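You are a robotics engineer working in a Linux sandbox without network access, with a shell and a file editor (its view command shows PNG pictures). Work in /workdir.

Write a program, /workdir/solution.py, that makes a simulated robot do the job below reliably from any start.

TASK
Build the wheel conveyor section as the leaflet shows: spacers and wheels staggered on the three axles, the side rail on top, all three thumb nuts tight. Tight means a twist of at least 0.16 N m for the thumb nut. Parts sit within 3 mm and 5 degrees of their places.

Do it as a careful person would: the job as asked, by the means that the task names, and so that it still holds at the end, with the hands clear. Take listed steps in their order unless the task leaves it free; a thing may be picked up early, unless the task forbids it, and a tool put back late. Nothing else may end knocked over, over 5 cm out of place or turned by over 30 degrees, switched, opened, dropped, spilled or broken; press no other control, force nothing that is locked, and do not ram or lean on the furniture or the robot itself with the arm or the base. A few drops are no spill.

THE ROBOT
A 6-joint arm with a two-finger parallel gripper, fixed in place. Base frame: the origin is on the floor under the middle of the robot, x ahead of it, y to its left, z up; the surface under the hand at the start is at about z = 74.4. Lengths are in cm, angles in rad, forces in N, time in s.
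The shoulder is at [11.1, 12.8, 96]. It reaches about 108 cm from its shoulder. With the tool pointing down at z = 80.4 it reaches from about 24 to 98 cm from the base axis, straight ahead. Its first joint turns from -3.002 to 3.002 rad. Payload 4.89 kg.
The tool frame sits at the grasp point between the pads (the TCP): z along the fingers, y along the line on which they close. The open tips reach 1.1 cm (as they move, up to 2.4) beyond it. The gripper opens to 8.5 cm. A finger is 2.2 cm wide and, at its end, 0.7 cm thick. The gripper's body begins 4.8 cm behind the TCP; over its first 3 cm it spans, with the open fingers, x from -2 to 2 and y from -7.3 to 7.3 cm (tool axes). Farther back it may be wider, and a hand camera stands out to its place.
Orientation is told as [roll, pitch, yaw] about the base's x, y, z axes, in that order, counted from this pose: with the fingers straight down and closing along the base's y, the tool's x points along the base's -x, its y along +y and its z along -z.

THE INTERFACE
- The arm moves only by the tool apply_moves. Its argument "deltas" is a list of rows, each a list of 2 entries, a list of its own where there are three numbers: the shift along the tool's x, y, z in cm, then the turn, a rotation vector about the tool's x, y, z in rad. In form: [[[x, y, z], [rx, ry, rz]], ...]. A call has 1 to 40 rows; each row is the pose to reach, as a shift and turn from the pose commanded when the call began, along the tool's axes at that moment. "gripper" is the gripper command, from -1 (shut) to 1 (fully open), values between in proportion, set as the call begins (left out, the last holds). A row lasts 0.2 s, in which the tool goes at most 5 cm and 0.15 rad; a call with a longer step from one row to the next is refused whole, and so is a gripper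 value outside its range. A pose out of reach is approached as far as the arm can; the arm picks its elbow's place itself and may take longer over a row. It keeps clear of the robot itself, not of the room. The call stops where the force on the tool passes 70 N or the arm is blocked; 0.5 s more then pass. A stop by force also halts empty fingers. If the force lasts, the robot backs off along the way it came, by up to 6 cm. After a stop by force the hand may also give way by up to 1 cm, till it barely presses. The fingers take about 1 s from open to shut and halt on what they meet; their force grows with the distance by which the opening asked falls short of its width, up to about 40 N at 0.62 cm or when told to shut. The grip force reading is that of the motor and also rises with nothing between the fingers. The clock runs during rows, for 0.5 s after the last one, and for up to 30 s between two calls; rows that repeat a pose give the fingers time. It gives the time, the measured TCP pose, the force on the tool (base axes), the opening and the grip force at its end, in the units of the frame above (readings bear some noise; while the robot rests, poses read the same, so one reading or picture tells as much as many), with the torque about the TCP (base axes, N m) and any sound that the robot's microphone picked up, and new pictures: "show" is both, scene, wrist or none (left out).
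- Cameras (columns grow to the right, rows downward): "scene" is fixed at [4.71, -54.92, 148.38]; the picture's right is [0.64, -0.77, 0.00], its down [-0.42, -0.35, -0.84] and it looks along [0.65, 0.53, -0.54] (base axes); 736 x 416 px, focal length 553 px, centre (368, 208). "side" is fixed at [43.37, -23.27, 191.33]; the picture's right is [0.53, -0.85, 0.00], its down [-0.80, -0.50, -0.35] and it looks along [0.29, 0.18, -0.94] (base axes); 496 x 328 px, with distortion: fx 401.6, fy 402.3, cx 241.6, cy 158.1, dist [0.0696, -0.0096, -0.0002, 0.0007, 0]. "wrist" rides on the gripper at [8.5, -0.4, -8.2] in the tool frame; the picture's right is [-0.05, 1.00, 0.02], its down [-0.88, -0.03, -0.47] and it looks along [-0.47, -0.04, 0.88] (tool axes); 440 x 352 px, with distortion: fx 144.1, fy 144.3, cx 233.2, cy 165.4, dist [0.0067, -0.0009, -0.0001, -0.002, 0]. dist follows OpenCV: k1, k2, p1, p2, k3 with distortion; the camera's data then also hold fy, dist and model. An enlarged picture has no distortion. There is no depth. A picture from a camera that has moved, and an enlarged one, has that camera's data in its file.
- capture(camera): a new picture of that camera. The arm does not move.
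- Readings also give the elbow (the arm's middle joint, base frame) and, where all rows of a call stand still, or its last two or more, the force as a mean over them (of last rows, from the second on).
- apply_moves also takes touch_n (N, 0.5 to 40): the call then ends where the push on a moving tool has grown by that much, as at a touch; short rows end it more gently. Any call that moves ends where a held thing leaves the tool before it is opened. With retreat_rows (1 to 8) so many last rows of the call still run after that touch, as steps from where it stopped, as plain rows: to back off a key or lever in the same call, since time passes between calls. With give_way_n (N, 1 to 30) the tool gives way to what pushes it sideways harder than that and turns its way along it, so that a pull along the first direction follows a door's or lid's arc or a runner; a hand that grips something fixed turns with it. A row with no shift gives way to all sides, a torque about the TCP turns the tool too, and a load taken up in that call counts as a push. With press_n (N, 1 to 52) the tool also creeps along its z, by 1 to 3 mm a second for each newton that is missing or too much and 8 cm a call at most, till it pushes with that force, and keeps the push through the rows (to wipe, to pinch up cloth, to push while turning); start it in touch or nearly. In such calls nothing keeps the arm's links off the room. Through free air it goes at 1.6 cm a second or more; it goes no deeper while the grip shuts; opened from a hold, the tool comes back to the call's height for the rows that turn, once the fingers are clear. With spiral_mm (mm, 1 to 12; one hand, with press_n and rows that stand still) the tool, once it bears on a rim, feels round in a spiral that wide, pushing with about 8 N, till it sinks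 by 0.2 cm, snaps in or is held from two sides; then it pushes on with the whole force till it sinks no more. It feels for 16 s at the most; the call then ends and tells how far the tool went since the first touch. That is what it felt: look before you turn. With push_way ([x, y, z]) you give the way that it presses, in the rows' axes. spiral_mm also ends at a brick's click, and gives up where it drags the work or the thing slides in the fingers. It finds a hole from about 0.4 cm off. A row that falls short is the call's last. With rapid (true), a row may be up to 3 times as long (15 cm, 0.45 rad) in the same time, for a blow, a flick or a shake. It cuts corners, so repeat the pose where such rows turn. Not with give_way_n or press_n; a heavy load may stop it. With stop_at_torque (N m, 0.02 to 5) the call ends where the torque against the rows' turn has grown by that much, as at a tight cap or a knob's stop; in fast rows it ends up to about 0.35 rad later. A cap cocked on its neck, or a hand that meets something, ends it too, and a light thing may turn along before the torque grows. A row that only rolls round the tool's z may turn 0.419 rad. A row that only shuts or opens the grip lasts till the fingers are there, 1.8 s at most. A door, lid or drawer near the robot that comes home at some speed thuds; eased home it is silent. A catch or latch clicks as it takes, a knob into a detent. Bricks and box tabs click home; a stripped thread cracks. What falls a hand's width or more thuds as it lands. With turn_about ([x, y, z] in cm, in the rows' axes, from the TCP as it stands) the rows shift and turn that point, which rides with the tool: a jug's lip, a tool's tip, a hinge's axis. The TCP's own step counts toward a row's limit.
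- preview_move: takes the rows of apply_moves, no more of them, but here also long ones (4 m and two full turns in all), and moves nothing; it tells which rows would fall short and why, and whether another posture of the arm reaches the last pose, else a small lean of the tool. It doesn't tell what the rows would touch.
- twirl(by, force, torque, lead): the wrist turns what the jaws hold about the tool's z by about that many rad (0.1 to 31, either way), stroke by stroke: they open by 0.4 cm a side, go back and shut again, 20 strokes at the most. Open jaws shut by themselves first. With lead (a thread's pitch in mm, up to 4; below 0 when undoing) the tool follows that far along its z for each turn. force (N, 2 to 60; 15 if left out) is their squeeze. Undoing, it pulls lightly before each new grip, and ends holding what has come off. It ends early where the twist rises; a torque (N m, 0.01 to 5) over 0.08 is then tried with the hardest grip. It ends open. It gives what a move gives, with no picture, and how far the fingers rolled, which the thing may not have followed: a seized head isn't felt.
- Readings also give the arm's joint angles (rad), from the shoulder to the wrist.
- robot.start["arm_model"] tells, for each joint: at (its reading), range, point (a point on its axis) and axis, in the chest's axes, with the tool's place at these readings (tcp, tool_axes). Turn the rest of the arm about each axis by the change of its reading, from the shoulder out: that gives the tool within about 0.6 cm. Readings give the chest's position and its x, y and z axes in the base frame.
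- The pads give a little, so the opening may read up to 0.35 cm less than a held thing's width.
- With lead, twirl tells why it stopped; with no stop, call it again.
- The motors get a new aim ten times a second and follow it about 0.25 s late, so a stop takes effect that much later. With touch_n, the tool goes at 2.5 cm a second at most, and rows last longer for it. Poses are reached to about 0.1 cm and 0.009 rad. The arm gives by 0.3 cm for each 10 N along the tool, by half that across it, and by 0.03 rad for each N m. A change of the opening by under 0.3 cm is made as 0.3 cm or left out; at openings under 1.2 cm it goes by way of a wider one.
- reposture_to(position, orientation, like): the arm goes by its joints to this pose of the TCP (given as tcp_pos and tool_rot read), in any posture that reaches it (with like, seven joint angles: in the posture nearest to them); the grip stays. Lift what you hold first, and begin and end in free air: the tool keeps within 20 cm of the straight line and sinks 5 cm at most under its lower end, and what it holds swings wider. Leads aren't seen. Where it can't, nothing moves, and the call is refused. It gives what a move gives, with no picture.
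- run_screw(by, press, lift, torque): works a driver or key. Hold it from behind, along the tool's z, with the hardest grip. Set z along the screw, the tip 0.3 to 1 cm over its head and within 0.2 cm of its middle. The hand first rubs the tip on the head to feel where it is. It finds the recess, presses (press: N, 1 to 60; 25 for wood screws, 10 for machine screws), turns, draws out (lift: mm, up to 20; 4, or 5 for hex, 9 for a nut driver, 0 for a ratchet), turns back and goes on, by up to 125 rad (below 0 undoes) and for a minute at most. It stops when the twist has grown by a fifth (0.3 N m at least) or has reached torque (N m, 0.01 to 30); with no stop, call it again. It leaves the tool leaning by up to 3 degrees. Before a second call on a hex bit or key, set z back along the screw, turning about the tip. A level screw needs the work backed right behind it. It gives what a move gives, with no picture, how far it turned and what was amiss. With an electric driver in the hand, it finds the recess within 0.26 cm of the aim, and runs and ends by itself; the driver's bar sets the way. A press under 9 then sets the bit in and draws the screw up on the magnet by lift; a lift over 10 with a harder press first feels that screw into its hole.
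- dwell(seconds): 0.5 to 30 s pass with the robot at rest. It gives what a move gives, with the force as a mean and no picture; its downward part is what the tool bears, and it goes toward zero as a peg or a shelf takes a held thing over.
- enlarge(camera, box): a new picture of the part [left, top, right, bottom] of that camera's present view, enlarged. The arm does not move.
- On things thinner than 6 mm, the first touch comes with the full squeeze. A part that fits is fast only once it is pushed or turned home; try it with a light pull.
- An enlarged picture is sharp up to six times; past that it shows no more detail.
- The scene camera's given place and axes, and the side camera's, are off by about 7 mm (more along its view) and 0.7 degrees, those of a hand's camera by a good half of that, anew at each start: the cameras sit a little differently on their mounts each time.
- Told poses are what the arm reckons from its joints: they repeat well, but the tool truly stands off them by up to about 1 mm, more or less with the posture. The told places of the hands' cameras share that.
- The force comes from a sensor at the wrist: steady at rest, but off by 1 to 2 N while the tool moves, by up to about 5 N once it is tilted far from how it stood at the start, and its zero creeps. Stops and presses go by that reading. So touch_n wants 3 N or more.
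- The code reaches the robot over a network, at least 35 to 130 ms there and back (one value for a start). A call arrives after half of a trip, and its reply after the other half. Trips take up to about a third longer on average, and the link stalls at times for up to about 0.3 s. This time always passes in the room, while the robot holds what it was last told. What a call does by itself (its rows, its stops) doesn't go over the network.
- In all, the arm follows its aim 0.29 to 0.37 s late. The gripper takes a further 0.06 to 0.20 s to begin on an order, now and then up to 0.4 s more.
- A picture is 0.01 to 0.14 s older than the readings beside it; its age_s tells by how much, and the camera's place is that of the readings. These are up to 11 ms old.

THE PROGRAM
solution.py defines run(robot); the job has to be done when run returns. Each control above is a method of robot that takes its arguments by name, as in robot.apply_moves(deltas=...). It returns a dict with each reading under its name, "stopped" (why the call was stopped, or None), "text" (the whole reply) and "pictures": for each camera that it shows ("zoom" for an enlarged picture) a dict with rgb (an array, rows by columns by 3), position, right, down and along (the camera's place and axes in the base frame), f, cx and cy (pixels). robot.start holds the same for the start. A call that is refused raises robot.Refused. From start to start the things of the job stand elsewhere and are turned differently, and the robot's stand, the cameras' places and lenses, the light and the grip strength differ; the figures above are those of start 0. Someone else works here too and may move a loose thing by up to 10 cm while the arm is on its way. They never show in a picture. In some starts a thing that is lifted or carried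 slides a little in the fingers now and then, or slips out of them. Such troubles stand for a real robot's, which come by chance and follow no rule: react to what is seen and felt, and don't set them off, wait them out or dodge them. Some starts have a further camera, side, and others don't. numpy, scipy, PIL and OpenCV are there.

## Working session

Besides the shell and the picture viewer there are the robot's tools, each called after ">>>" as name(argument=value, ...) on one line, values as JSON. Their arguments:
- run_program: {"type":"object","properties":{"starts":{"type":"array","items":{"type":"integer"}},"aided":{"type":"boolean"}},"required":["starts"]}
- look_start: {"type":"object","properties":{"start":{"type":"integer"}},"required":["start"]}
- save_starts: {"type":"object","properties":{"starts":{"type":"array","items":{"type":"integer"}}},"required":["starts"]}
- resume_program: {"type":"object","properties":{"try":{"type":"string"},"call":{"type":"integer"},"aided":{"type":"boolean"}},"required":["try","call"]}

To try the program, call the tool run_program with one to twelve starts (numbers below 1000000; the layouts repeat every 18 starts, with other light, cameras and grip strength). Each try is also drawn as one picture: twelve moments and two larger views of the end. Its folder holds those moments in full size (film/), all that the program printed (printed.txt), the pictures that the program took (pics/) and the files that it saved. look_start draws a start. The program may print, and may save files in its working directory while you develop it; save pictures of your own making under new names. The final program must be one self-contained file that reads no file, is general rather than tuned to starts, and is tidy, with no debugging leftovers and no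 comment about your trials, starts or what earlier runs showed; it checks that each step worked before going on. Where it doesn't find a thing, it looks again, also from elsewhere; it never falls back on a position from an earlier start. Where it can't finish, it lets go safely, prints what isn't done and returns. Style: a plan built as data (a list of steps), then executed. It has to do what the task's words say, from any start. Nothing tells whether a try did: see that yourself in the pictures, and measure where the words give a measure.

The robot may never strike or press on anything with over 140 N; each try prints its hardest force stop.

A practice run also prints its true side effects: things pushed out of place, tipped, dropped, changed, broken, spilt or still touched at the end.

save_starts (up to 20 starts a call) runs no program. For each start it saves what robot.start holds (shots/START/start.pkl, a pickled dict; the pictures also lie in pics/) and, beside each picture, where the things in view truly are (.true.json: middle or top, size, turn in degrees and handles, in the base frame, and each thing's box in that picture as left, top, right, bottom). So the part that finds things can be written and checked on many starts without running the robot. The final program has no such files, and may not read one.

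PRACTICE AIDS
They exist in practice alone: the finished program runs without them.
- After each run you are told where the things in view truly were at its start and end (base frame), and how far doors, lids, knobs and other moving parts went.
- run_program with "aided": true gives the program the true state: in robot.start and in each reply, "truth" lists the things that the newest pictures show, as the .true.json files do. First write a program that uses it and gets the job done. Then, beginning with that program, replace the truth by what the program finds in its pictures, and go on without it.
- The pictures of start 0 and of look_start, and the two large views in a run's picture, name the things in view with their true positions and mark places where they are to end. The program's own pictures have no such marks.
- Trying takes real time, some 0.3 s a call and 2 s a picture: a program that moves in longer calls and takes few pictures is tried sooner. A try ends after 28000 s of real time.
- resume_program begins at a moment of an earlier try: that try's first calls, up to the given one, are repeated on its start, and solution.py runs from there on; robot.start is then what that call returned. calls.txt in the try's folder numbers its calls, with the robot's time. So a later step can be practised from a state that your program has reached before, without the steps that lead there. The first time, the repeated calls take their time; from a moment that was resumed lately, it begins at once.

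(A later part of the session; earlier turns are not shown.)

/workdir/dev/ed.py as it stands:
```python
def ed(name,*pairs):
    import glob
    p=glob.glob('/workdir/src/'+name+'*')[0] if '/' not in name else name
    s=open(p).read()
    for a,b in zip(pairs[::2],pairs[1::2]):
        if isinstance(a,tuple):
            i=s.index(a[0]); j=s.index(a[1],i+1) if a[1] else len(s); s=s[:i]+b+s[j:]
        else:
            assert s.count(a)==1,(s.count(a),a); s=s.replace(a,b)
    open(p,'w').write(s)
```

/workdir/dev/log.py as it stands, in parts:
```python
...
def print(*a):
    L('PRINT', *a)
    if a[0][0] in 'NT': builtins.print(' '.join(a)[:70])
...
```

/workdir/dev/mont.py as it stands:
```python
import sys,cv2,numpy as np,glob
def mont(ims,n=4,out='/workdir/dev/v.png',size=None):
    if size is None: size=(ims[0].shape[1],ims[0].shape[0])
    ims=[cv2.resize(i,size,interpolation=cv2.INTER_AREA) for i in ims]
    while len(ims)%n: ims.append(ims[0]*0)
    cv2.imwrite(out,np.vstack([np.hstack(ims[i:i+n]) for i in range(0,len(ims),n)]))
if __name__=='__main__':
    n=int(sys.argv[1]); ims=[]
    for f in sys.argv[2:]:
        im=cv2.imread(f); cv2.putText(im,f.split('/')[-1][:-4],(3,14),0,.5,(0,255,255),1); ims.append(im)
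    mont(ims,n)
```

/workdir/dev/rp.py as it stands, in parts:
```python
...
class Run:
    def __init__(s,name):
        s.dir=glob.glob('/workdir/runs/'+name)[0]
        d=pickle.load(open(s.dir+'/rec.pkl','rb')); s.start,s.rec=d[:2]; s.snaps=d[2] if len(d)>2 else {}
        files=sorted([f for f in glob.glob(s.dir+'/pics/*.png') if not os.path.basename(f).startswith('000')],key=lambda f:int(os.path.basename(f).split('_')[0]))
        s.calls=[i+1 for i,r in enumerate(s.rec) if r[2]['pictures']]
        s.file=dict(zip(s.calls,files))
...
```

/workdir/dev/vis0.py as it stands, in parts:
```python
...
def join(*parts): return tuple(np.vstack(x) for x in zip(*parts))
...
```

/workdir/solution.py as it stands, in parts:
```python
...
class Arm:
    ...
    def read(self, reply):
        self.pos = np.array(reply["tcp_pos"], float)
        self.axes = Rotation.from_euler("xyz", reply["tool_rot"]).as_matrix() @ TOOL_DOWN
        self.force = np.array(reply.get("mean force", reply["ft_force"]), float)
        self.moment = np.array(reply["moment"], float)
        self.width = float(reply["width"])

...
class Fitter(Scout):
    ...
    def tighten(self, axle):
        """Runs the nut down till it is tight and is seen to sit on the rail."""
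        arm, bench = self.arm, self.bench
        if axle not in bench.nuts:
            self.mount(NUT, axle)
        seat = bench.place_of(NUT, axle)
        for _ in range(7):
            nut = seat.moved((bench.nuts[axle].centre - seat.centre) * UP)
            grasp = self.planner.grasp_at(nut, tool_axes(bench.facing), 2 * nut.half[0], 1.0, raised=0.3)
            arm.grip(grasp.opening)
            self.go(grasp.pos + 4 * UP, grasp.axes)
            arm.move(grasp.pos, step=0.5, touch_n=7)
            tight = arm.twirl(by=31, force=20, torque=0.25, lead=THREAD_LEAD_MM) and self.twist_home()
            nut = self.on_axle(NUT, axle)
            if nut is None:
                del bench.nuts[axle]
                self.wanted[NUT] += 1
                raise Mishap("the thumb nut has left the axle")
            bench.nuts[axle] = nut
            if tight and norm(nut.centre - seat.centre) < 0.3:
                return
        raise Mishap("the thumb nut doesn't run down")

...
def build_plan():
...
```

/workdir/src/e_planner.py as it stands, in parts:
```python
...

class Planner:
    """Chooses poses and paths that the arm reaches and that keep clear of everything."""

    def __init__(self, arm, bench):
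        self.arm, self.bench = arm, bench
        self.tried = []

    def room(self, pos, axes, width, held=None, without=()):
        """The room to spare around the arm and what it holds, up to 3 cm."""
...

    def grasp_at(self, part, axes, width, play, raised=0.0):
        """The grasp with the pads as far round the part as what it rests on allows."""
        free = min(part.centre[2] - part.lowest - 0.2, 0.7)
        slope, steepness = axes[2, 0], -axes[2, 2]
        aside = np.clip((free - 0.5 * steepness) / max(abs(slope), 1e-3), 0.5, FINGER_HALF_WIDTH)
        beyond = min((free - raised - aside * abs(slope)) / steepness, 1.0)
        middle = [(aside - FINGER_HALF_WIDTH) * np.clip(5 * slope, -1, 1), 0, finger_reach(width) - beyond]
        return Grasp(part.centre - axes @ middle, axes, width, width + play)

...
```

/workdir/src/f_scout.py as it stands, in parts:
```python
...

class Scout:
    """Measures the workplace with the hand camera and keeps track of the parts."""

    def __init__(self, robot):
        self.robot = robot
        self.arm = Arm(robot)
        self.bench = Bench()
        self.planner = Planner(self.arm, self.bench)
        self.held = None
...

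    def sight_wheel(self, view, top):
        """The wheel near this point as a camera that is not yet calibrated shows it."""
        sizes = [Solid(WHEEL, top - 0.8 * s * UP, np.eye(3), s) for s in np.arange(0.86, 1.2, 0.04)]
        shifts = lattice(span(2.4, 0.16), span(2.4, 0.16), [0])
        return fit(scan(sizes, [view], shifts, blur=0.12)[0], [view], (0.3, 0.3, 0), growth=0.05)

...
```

>>> run_program(starts=[78,79,80,81,82,83])

```text
start 78: the program ran to its end; ended at 1294 s after 531 calls; force stops 0; side effects: none; picture: runs/023_start78/film.png
truly, at the start (base frame, cm): short spacer middle [62.8, -35.4, 75.3], turned 176.0 degrees; skate wheel middle [91.7, 7.2, 75.4], turned -67.0 degrees; long spacer middle [68.4, -10.7, 76.5], turned -155.0 degrees; skate wheel middle [90.5, -19.5, 75.4], turned 166.0 degrees; long spacer middle [87.5, -15.3, 76.5], turned 176.0 degrees; long spacer middle [87.8, -5.3, 76.5], turned 86.0 degrees; skate wheel middle [57.6, 12.7, 75.4], turned -135.0 degrees; long spacer middle [67.1, -25.2, 76.5], turned 151.0 degrees; skate wheel middle [65.0, 14.9, 75.4], turned -64.0 degrees; short spacer middle [81.4, -38.5, 75.3], turned 134.0 degrees; short spacer middle [63.0, -8.1, 75.3], turned -175.0 degrees; skate wheel middle [84.1, 11.7, 75.4], turned 87.0 degrees; long spacer middle [57.3, -29.5, 76.5], turned 161.0 degrees; skate wheel middle [87.3, 20.7, 75.4], turned 119.0 degrees; long spacer middle [90.4, -27.6, 76.5], turned -60.0 degrees; side rail middle [76.5, 36.7, 75.2], turned 12.0 degrees
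truly, at the end (base frame, cm): short spacer middle [77.0, 14.7, 78.2], turned 152.0 degrees; skate wheel middle [77.7, 0.3, 84.7], turned -71.0 degrees; long spacer middle [77.7, 0.3, 82.1], turned -152.0 degrees; skate wheel middle [77.0, 14.7, 84.7], turned 121.0 degrees; long spacer middle [77.4, 7.5, 84.4], turned -144.0 degrees; long spacer middle [77.4, 7.5, 79.3], turned 46.0 degrees; skate wheel middle [77.3, 7.5, 87.0], turned -133.0 degrees; long spacer middle [77.0, 14.7, 82.1], turned 177.0 degrees; skate wheel middle [77.0, 14.7, 79.6], turned -68.0 degrees; short spacer middle [77.3, 7.5, 88.4], turned 132.0 degrees; short spacer middle [77.7, 0.3, 78.2], turned -174.0 degrees; skate wheel middle [77.7, 0.3, 79.6], turned 83.0 degrees; long spacer middle [57.3, -29.5, 76.5], turned 161.0 degrees; skate wheel middle [77.3, 7.5, 81.9], turned 117.0 degrees; long spacer middle [76.9, 14.7, 87.2], turned -66.0 degrees; side rail middle [77.3, 7.5, 89.6], turned 93.0 degrees
Not done: check the whole section

start 79: the program ran to its end; ended at 1301 s after 548 calls; force stops 0; side effects: none; picture: runs/023_start79/film.png
truly, at the start (base frame, cm): short spacer middle [44.8, -28.4, 73.7], turned -152.0 degrees; skate wheel middle [42.9, 3.9, 73.8], turned -126.0 degrees; long spacer middle [68.4, -16.4, 74.8], turned -137.0 degrees; skate wheel middle [57.2, -37.1, 73.8], turned 116.0 degrees; long spacer middle [56.4, -47.7, 74.8], turned -134.0 degrees; long spacer middle [70.1, -33.8, 74.8], turned 12.0 degrees; skate wheel middle [56.3, 23.5, 73.8], turned 55.0 degrees; long spacer middle [48.5, -33.5, 74.8], turned -61.0 degrees; skate wheel middle [42.3, 20.3, 73.8], turned 59.0 degrees; short spacer middle [43.7,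 -48.9, 73.7], turned 31.0 degrees; short spacer middle [65.0, -20.9, 73.7], turned -18.0 degrees; skate wheel middle [66.5, -5.3, 73.8], turned 49.0 degrees; long spacer middle [69.1, -45.5, 74.8], turned 161.0 degrees; skate wheel middle [57.4, 32.8, 73.8], turned 177.0 degrees; long spacer middle [72.9, -19.2, 74.8], turned -166.0 degrees; side rail middle [66.6, 15.7, 73.6], turned -67.0 degrees
truly, at the end (base frame, cm): short spacer middle [58.0, -1.4, 76.5], turned -141.0 degrees; skate wheel middle [58.0, -8.6, 80.2], turned -128.0 degrees; long spacer middle [58.0, -8.6, 77.7], turned -123.0 degrees; skate wheel middle [58.0, -1.4, 77.9], turned 114.0 degrees; long spacer middle [56.4, -47.7, 74.8], turned -134.0 degrees; long spacer middle [58.0, -1.4, 80.5], turned 29.0 degrees; skate wheel middle [58.1, -15.8, 83.0], turned 53.0 degrees; long spacer middle [58.1, -8.6, 82.8], turned -76.0 degrees; skate wheel middle [58.0, -8.6, 85.3], turned 59.0 degrees; short spacer middle [58.1, -8.6, 86.7], turned -44.0 degrees; short spacer middle [58.2, -15.9, 76.5], turned -14.0 degrees; skate wheel middle [58.2, -15.8, 77.9], turned -148.0 degrees; long spacer middle [58.1, -15.8, 85.6], turned 156.0 degrees; skate wheel middle [58.0, -1.3, 83.1], turned 176.0 degrees; long spacer middle [58.2, -15.9, 80.5], turned -166.0 degrees; side rail middle [58.1, -8.6, 88.0], turned 91.0 degrees
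Not done: check the whole section

start 80: the program ran to its end; ended at 1408 s after 565 calls; force stops 0; side effects: none; picture: runs/023_start80/film.png
truly, at the start (base frame, cm): short spacer middle [62.6, 67.7, 74.9], turned 160.0 degrees; skate wheel middle [5.2, 76.2, 75.0], turned -48.0 degrees; long spacer middle [46.9, 69.5, 76.2], turned 158.0 degrees; skate wheel middle [-42.0, 60.3, 75.0], turned 86.0 degrees; long spacer middle [31.4, 64.2, 76.2], turned 16.0 degrees; long spacer middle [23.2, 39.8, 76.2], turned -133.0 degrees; skate wheel middle [-19.9, 51.9, 75.0], turned 120.0 degrees; long spacer middle [47.8, 44.0, 76.2], turned 88.0 degrees; skate wheel middle [60.1, 42.8, 75.0], turned 74.0 degrees; short spacer middle [12.1, 68.5, 74.9], turned 100.0 degrees; short spacer middle [55.5, 57.0, 74.9], turned -143.0 degrees; skate wheel middle [22.7, 73.9, 75.0], turned -160.0 degrees; long spacer middle [33.2, 74.3, 76.2], turned -116.0 degrees; skate wheel middle [40.6, 67.5, 75.0], turned 180.0 degrees; long spacer middle [36.0, 59.2, 76.2], turned -98.0 degrees; side rail middle [-22.3, 69.4, 74.8], turned -6.0 degrees
truly, at the end (base frame, cm): short spacer middle [62.6, 67.7, 74.9], turned 160.0 degrees; skate wheel middle [12.4, 59.7, 82.4], turned -41.0 degrees; long spacer middle [20.6, 60.3, 88.5], turned 163.0 degrees; skate wheel middle [4.2, 59.0, 85.6], turned 83.0 degrees; long spacer middle [12.3, 59.7, 79.5], turned 40.0 degrees; long spacer middle [4.2, 59.0, 82.7], turned -137.0 degrees; skate wheel middle [20.5, 60.4, 85.6], turned 119.0 degrees; long spacer middle [4.2, 59.1, 88.5], turned 84.0 degrees; skate wheel middle [12.4, 59.7, 88.2], turned 76.0 degrees; short spacer middle [20.6, 60.4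, 78.2], turned 108.0 degrees; short spacer middle [4.1, 59.1, 78.2], turned -127.0 degrees; skate wheel middle [20.5, 60.3, 79.8], turned -162.0 degrees; long spacer middle [12.3, 59.7, 85.3], turned -95.0 degrees; skate wheel middle [4.2, 59.0, 79.8], turned -129.0 degrees; long spacer middle [20.5, 60.3, 82.7], turned -155.0 degrees; side rail middle [12.3, 59.6, 91.2], turned 5.0 degrees
Not done: check the whole section

start 81: the program ran to its end; ended at 1446 s after 600 calls; force stops 0; side effects: none; picture: runs/023_start81/film.png
truly, at the start (base frame, cm): short spacer middle [44.4, 44.7, 73.7], turned 35.0 degrees; skate wheel middle [34.5, 70.4, 73.8], turned -161.0 degrees; long spacer middle [75.6, 39.7, 74.9], turned -13.0 degrees; skate wheel middle [45.3, 32.8, 73.8], turned -59.0 degrees; long spacer middle [61.0, 5.5, 74.9], turned -108.0 degrees; long spacer middle [74.2, 3.8, 74.9], turned 155.0 degrees; skate wheel middle [55.2, 11.0, 73.8], turned -138.0 degrees; long spacer middle [61.8, 45.5, 74.9], turned 43.0 degrees; skate wheel middle [58.9, 50.3, 73.8], turned -168.0 degrees; short spacer middle [55.2, 33.6, 73.7], turned -30.0 degrees; short spacer middle [59.8, 30.0, 73.7], turned 148.0 degrees; skate wheel middle [84.1, 32.8, 73.8], turned -149.0 degrees; long spacer middle [81.6, 7.0, 74.9], turned -176.0 degrees; skate wheel middle [44.7, 84.0, 73.8], turned 21.0 degrees; long spacer middle [71.9, 21.6, 74.9], turned -65.0 degrees; side rail middle [42.1, 70.7, 73.6], turned -51.0 degrees
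truly, at the end (base frame, cm): short spacer middle [44.4, 44.7, 73.7], turned 35.0 degrees; skate wheel middle [60.7, 38.0, 83.6], turned -159.0 degrees; long spacer middle [60.7, 38.0, 80.9], turned -23.0 degrees; skate wheel middle [55.6, 43.6, 80.6], turned -93.0 degrees; long spacer middle [50.5, 49.3, 80.9], turned -126.0 degrees; long spacer middle [60.7, 38.0, 86.3], turned 156.0 degrees; skate wheel middle [55.7, 43.6, 86.0], turned -139.0 degrees; long spacer middle [55.6, 43.7, 77.9], turned -2.0 degrees; skate wheel middle [60.7, 38.0, 78.2], turned -168.0 degrees; short spacer middle [50.5, 49.4, 76.7], turned -14.0 degrees; short spacer middle [60.7, 38.0, 76.7], turned 155.0 degrees; skate wheel middle [50.6, 49.4, 78.2], turned -149.0 degrees; long spacer middle [50.6, 49.4, 86.3], turned -173.0 degrees; skate wheel middle [50.6, 49.4, 83.6], turned 23.0 degrees; long spacer middle [55.6, 43.7, 83.3], turned -35.0 degrees; side rail middle [55.7, 43.6, 88.8], turned -49.0 degrees
Not done: check the whole section

start 82: the program ran to its end; ended at 1283 s after 562 calls; force stops 0; side effects: none; picture: runs/023_start82/film.png
truly, at the start (base frame, cm): short spacer middle [29.5, 54.9, 74.8], turned 22.0 degrees; skate wheel middle [42.0, 6.5, 74.9], turned 142.0 degrees; long spacer middle [66.3, 10.4, 76.0], turned 55.0 degrees; skate wheel middle [73.5, 58.9, 74.9], turned 13.0 degrees; long spacer middle [58.1, -13.1, 76.0], turned 53.0 degrees; long spacer middle [65.2, 3.4, 76.0], turned 67.0 degrees; skate wheel middle [57.3, 4.7, 74.9], turned -44.0 degrees; long spacer middle [67.6, 24.2, 76.0], turned -82.0 degrees; skate wheel middle [72.8, 7.7, 74.9], turned -140.0 degrees; short spacer middle [59.5, -1.4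, 74.8], turned 88.0 degrees; short spacer middle [45.7, 28.9, 74.8], turned -130.0 degrees; skate wheel middle [64.6, 38.0, 74.9], turned -68.0 degrees; long spacer middle [64.1, -8.0, 76.0], turned 162.0 degrees; skate wheel middle [47.9, 77.8, 74.9], turned 53.0 degrees; long spacer middle [71.1, 33.3, 76.0], turned -131.0 degrees; side rail middle [61.9, 59.9, 74.7], turned -92.0 degrees
truly, at the end (base frame, cm): short spacer middle [55.5, 27.4, 88.0], turned 25.0 degrees; skate wheel middle [55.3, 34.8, 79.1], turned 136.0 degrees; long spacer middle [55.5, 27.5, 78.8], turned 23.0 degrees; skate wheel middle [55.6, 27.5, 86.6], turned 14.0 degrees; long spacer middle [58.1, -13.1, 76.0], turned 53.0 degrees; long spacer middle [55.3, 34.8, 81.7], turned 89.0 degrees; skate wheel middle [55.8, 20.2, 79.1], turned 0.0 degrees; long spacer middle [55.8, 20.1, 81.7], turned -33.0 degrees; skate wheel middle [55.8, 20.2, 84.3], turned -138.0 degrees; short spacer middle [55.3, 34.7, 77.7], turned 35.0 degrees; skate wheel middle [55.5, 27.4, 81.4], turned -129.0 degrees; long spacer middle [55.3, 34.8, 86.9], turned 159.0 degrees; skate wheel middle [55.3, 34.7, 84.3], turned 48.0 degrees; long spacer middle [55.6, 27.4, 84.0], turned -96.0 degrees; side rail middle [55.6, 27.4, 89.3], turned -88.0 degrees; thumb nut middle [55.8, 20.2, 90.9], turned 12.0 degrees
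Not done: check the whole section

start 83: the program ran to its end; ended at 1394 s after 605 calls; force stops 0; side effects: none; picture: runs/023_start83/film.png
truly, at the start (base frame, cm): short spacer middle [39.0, -43.8, 73.9], turned -53.0 degrees; skate wheel middle [42.4, -77.6, 74.0], turned 159.0 degrees; long spacer middle [27.9, -74.0, 75.1], turned 153.0 degrees; skate wheel middle [36.7, -39.0, 74.0], turned -128.0 degrees; long spacer middle [16.3, -56.1, 75.1], turned 114.0 degrees; long spacer middle [53.5, -71.1, 75.1], turned -122.0 degrees; skate wheel middle [21.8, -87.7, 74.0], turned -60.0 degrees; long spacer middle [0.0, -65.5, 75.1], turned -115.0 degrees; skate wheel middle [53.6, -64.9, 74.0], turned 22.0 degrees; short spacer middle [41.5, -72.2, 73.9], turned -47.0 degrees; short spacer middle [9.6, -67.5, 73.9], turned -154.0 degrees; skate wheel middle [74.3, -14.9, 74.0], turned -162.0 degrees; long spacer middle [37.9, -54.8, 75.1], turned -5.0 degrees; skate wheel middle [58.8, -36.8, 74.0], turned -76.0 degrees; long spacer middle [10.9, -71.6, 75.1], turned 71.0 degrees; side rail middle [64.6, -51.2, 73.8], turned -118.0 degrees
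truly, at the end (base frame, cm): short spacer middle [50.4, -50.8, 77.0], turned -30.0 degrees; skate wheel middle [50.4, -50.8, 78.6], turned 155.0 degrees; long spacer middle [39.5, -62.5, 81.4], turned 95.0 degrees; skate wheel middle [39.4, -62.5, 84.3], turned -127.0 degrees; long spacer middle [50.4, -50.8, 81.5], turned 115.0 degrees; long spacer middle [44.9, -56.7, 84.0], turned -102.0 degrees; skate wheel middle [44.9, -56.7, 86.8], turned -88.0 degrees; long spacer middle [0.0, -65.5, 75.1], turned -115.0 degrees; skate wheel middle [39.5, -62.5, 78.6], turned 95.0 degrees; short spacer middle [39.4, -62.5, 77.0], turned 24.0 degrees; short spacer middle [44.9, -56.6, 88.4], turned -120.0 degrees; skate wheel middle [50.4, -50.8, 84.3], turned -161.0 degrees; long spacer middle [44.9, -56.6, 78.3], turned -21.0 degrees; skate wheel middle [44.9, -56.6, 81.1], turned -23.0 degrees; long spacer middle [50.4, -50.7, 87.1], turned 68.0 degrees; side rail middle [44.9, -56.7, 89.8], turned 47.0 degrees
Not done: check the whole section
```

```bash
cd /workdir && grep -E "inspect|PRINT" runs/023_*/log.txt | grep -v "not seen\|Not done" | cut -c9-160; grep -h "twist" runs/023_start78/log.txt | head -40
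```

```text
_start78/log.txt:[347 p126 t529] PRINT SKIPPED long spacer 0
_start78/log.txt:[521 p157 t1283]    inspect long spacer 0.16715495 1.0
_start78/log.txt:[525 p158 t1286]    inspect long spacer 0.14876302 1.0
_start78/log.txt:[529 p159 t1290]    inspect long spacer 0.18701172 1.0
_start79/log.txt:[386 p125 t607] PRINT SKIPPED long spacer 2
_start79/log.txt:[526 p148 t1274]    inspect long spacer 1.0 1.0
_start79/log.txt:[528 p149 t1276]    inspect short spacer 1.0 1.0
_start79/log.txt:[530 p150 t1278]    inspect long spacer 0.29134116 1.0
_start79/log.txt:[534 p151 t1283]    inspect long spacer 1.0 1.0
_start79/log.txt:[536 p152 t1285]    inspect short spacer 1.0 1.0
_start79/log.txt:[538 p153 t1287]    inspect long spacer 0.3828939 1.0
_start79/log.txt:[542 p154 t1292]    inspect long spacer 1.0 1.0
_start79/log.txt:[544 p155 t1294]    inspect short spacer 1.0 1.0
_start79/log.txt:[546 p156 t1296]    inspect long spacer 0.2516276 1.0
_start80/log.txt:[368 p136 t562] PRINT SKIPPED short spacer 1
_start80/log.txt:[549 p166 t1389]    inspect long spacer 1.0 1.0
_start80/log.txt:[551 p167 t1391]    inspect short spacer 0.0 1.0
_start80/log.txt:[555 p168 t1395]    inspect long spacer 1.0 1.0
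_start80/log.txt:[557 p169 t1397]    inspect short spacer 0.0 1.0
_start80/log.txt:[561 p170 t1401]    inspect long spacer 1.0 1.0
_start80/log.txt:[563 p171 t1404]    inspect short spacer 0.0 1.0
_start81/log.txt:[193 p88 t264] PRINT put a wheel on the middle axle (layer 2): stopped in row 7: the held thing left the tool
_start81/log.txt:[209 p91 t288] PRINT put a wheel on the middle axle (layer 2): stopped in row 6: the held thing left the tool
_start81/log.txt:[393 p128 t621] PRINT SKIPPED short spacer 1
_start81/log.txt:[584 p158 t1426]    inspect long spacer 1.0 1.0
_start81/log.txt:[586 p159 t1428]    inspect short spacer 0.0 1.0
_start81/log.txt:[590 p160 t1432]    inspect long spacer 1.0 1.0
_start81/log.txt:[592 p161 t1435]    inspect short spacer 0.0 1.0
_start81/log.txt:[596 p162 t1439]    inspect long spacer 1.0 1.0
_start81/log.txt:[598 p163 t1441]    inspect short spacer 0.0 1.0
_start82/log.txt:[162 p89 t205] PRINT put a wheel on the right axle (layer 2): the wheel doesn't lie as it seemed to
_start82/log.txt:[192 p94 t255] PRINT put a wheel on the middle axle (layer 2): the wheel doesn't lie as it seemed to
_start82/log.txt:[360 p126 t541] PRINT SKIPPED long spacer 0
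_start82/log.txt:[415 p136 t632] PRINT put the side rail on top: stopped in row 6: the held thing left the tool
_start82/log.txt:[552 p160 t1273]    inspect long spacer 0.0 1.0
_start82/log.txt:[556 p161 t1276]    inspect long spacer 0.052734375 1.0
_start82/log.txt:[560 p162 t1279]    inspect long spacer 0.05053711 1.0
_start83/log.txt:[178 p105 t209] PRINT put a wheel on the right axle (layer 2): stopped in row 8: the held thing left the tool
_start83/log.txt:[257 p125 t349] PRINT put a wheel on the left axle (layer 2): stopped in row 7: the held thing left the tool
_start83/log.txt:[388 p154 t574] PRINT SKIPPED long spacer 0
_start83/log.txt:[595 p188 t1384]    inspect long spacer 0.05802409 1.0
_start83/log.txt:[599 p189 t1387]    inspect long spacer 0.0021972656 1.0
_start83/log.txt:[603 p190 t1390]    inspect long spacer 0.0 1.0
[437 p143 t848]    twirl [77.7, 0.3, 92.94] [-0.002, 0.009, -0.545] 3.8 ['fingers rolled: 15.673', 'strokes: 9', 'stopped: the twist at the wrist rose to the torque asked for']
[440 p143 t852]    twist 0.17
[441 p143 t853]    twist 0.59
[472 p149 t1051]    twirl [77.37, 7.5, 92.97] [0.002, 0.0, -0.262] 3.92 ['fingers rolled: 15.987', 'strokes: 8', 'stopped: the twist at the wrist rose to the torque asked for']
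[475 p149 t1055]    twist 0.19
[476 p149 t1057]    twist 0.26
[477 p149 t1058]    twist 0.46
[508 p155 t1266]    twirl [76.96, 14.71, 93.18] [-0.001, -0.009, -0.052] 3.72 ['fingers rolled: 15.516', 'strokes: 9', 'stopped: the twist at the wrist rose to the torque asked for']
[511 p155 t1269]    twist 0.22
[512 p155 t1270]    twist 0.21
[513 p155 t1272]    twist 0.20
[514 p155 t1273]    twist 0.72
```

```bash
cd /workdir/dev && cat > t24.py <<'EOF'
from rp import *
import re
sounds=Counter(); fin=[]; cnt=[]; tw=[]
for d in sorted(glob.glob('/workdir/runs/02[123]_start*')):
    if not os.path.exists(d+'/rec.pkl'): continue
    rec=pickle.load(open(d+'/rec.pkl','rb'))[1]
    for r in rec:
        for l in r[2].get('text','').splitlines():
            if re.search('sound|heard|crack|thud|click',l): sounds[re.sub(r'[\d.]+','#',l)[:100]]+=1
        if r[0]=='twirl': tw.append(abs(r[2]['moment'][2]))
    seq=[]
    for l in open(d+'/log.txt'):
        m=re.search(r'   twist (\S+)$',l.strip())
        if m: seq.append(float(m.group(1)))
        elif seq: fin.append(seq[-1]); cnt.append(len(seq)); seq=[]
print(sounds); print(np.sort(fin)); print(np.sort(cnt)); print(np.sort(tw))
EOF
python3 t24.py; ls /workdir/runs/023_start78; tail -5 /workdir/runs/023_start78/printed.txt
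```

```text
Counter({'heard: thud': 51, 'heard: thud, thud': 2})
[0.31 0.32 0.32 0.34 0.35 0.36 0.37 0.37 0.39 0.39 0.4  0.41 0.41 0.42 0.42 0.42 0.43 0.43 0.45 0.45 0.45 0.45 0.45 0.45 0.45 0.45 0.46 0.47 0.47 0.49 0.49 0.5  0.5  0.51 0.51 0.51 0.52 0.52 0.53 0.54 0.54 0.55 0.56 0.56 0.57 0.57 0.57 0.58 0.58
 0.59 0.59 0.59 0.59 0.6  0.6  0.62 0.65 0.67 0.67 0.67 0.72 0.76 0.76 0.78 0.79 0.8  0.8  0.83 0.83 0.85 0.85 0.87]
[ 1  1  1  1  1  1  1  1  1  1  1  1  1  1  1  1  1  1  1  1  2  2  2  2  2  2  2  2  2  2  2  2  2  2  2  2  2  2  2  2  2  2  2  3  3  3  3  3  3  3  3  3  4  4  4  4  5  5  5  5  5  5  5  6  6  6 11 11 11 11 14 16]
[0.   0.   0.   0.   0.   0.   0.   0.   0.   0.   0.   0.   0.   0.   0.   0.   0.   0.   0.   0.   0.   0.   0.   0.   0.   0.   0.   0.   0.   0.   0.   0.   0.   0.   0.   0.   0.   0.   0.   0.   0.   0.   0.   0.   0.   0.   0.   0.   0.
 0.   0.   0.   0.01 0.01 0.01 0.01 0.01 0.01 0.01 0.01 0.01 0.01 0.01 0.01 0.01 0.01 0.01 0.01 0.01 0.01 0.01 0.01 0.01 0.01 0.01 0.01 0.01 0.01 0.01 0.01 0.01 0.01 0.01 0.01 0.01 0.01 0.01 0.01 0.01 0.01 0.01 0.01 0.01 0.01 0.01 0.01 0.01 0.01
 0.01 0.01 0.01 0.01 0.01 0.01 0.01 0.01 0.01 0.01 0.01 0.01 0.01 0.01 0.01 0.01 0.01 0.01 0.01 0.01 0.01 0.01 0.02 0.02 0.02 0.02 0.02 0.02 0.02 0.02 0.02 0.02 0.02 0.02 0.02 0.02 0.02 0.02 0.02 0.02 0.02 0.02 0.02 0.02 0.02 0.02 0.02 0.02 0.02
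 0.02 0.02 0.02 0.02 0.02 0.02 0.02 0.02 0.02 0.02 0.02 0.02 0.02 0.02 0.02 0.02 0.02 0.03 0.03 0.03 0.03 0.03 0.03 0.03 0.03 0.03 0.03 0.03 0.03 0.03 0.03 0.04 0.04 0.04 0.04 0.04 0.04 0.04 0.04 0.05]
calls.txt
film
film.png
log.txt
pics
printed.txt
rec.pkl
solution.py
Not done: check the whole section
```

```bash
cd /workdir/dev && cat > t25.py <<'EOF'
import re,glob,os
for d in sorted(glob.glob('/workdir/runs/02[123]_start*')):
    if not os.path.exists(d+'/log.txt'): continue
    seq=[]; out=[]
    for l in open(d+'/log.txt'):
        m=re.search(r'   twist (\S+)$',l.strip())
        if m: seq.append(m.group(1)[1:])
        elif seq: out.append(' '.join(seq)); seq=[]
    print(d[-11:],' | '.join(out))
EOF
python3 t25.py
```

```text
021_start39 .19 .50 | .14 .18 .24 .19 .19 .17 .13 .13 .06 .06 .02 0.05 0.01 .06 .15 .31 | .17 .34
021_start42 
021_start50 .21 .80 | .47 | .51
021_start61 .53 | .23 .20 .83 | .60
021_start63 .24 .41 | .20 .42 | .25 .76
021_start64 .32 | .51 | .18 .67
021_start65 .18 .14 .11 0.05 .01 .17 .19 .24 .25 .24 .45 | .16 .10 0.04 .02 .16 .19 .25 .21 .23 .25 .26 .25 .26 .45 | .28 .29 .65
022_start66 .25 .67 | .24 .24 .23 .23 .59 | .25 .26 .35
022_start67 .47 | .54 | .45
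022_start68 .11 .57 | .57 | .12 .20 .79
022_start69 .25 .25 .25 .58 | .45 | .26 .26 .26 .26 .39
022_start70 .10 .09 .07 .26 .76 | .09 .85 | .11 .49
022_start71 .18 .32 | .20 .22 .18 .54 | .24 .42
022_start72 .25 .25 .25 .27 .25 .37 | .43 | .27 .28 .28 .27 .26 .55
022_start73 .16 .59 | .58 | .36
022_start74 .26 .85 | .52 | .41
022_start75 .78 | .13 .12 .43 | .12 .12 .11 .87
022_start76 .13 .37 | .16 .14 .11 .25 .60 | .22 .83
022_start77 .28 .80 | .09 .16 .67 | .16 .15 .15 .05 .50
023_start78 .17 .59 | .19 .26 .46 | .22 .21 .20 .72
023_start79 .11 .10 .40 | .13 .51 | .49
023_start80 .23 .22 .57 | .26 .26 .28 .29 .56 | .27 .26 .26 .26 .24 .52
023_start81 .27 .26 .27 .26 .45 | .20 .18 .24 .22 .24 .22 .23 .25 .25 .25 .42 | .19 .15 .11 0.01 .07 .17 .24 .25 .24 .18 .45
023_start82 .14 .45 | .59 | .45
023_start83 .10 .09 .09 .10 .05 0.02 .01 .10 .10 .12 .39 | .11 .56 | .21 .62
```

```bash
cd /workdir/dev && cat > e2.py <<'EOF'
from ed import ed
import re,textwrap
ed('c_', '''reply["ft_force"]), float)\n''', '''reply["ft_force"]), float)  #D\n''')
def hoist(name, fn, before):
    p='/workdir/src/'+name; s=open(p).read()
    i=s.index('    def %s(self, '%fn); j=s.index('    def ',i+10)
    body=textwrap.dedent(s[i:j]).replace('(self, ','(')
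    s=s[:i]+s[j:]
    s=s.replace(before, body+'\n'+before).replace('self.%s('%fn, fn+'(')
    open(p,'w').write(s)
hoist('e_planner.py','grasp_at','class Planner:')
hoist('f_scout.py','sight_wheel','class Scout:')
ed('g_','self.planner.grasp_at(','grasp_at(')
EOF
python3 e2.py && cd .. && grep -n "grasp_at\|sight_wheel" src/* dev/log.py && python3 build.py && python3 -c "import solution; print(len(solution.build_plan()))" && grep -n "\bL(\|#D\|open(\|truth" solution.py; md5sum solution.py; rm -rf runs/01[0-9]_* runs/020_*; cp -r src /tmp/src_ctx5
```

```text
src/e_planner.py:27:def grasp_at(part, axes, width, play, raised=0.0):
src/e_planner.py:128:            strain = self.arm.strain(grasp_at(part, axes, width, 0).pos + UP, axes)
src/e_planner.py:133:                options += [(cost - 0.6 * play + 2.5 * raised, grasp_at(part, axes, width, play, raised))
src/f_scout.py:13:def sight_wheel(view, top):
src/f_scout.py:97:                    wheel = sight_wheel(self.arm.look(top, 4), top)
src/f_scout.py:114:                    wheel = sight_wheel(view, top)
src/g_fitter.py:266:            grasp = grasp_at(nut, tool_axes(bench.facing), 2 * nut.half[0], 1.0, raised=0.3)
1805 lines
30
0e1eb7c9c40dcb7d53787a5bc4851378  solution.py
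```

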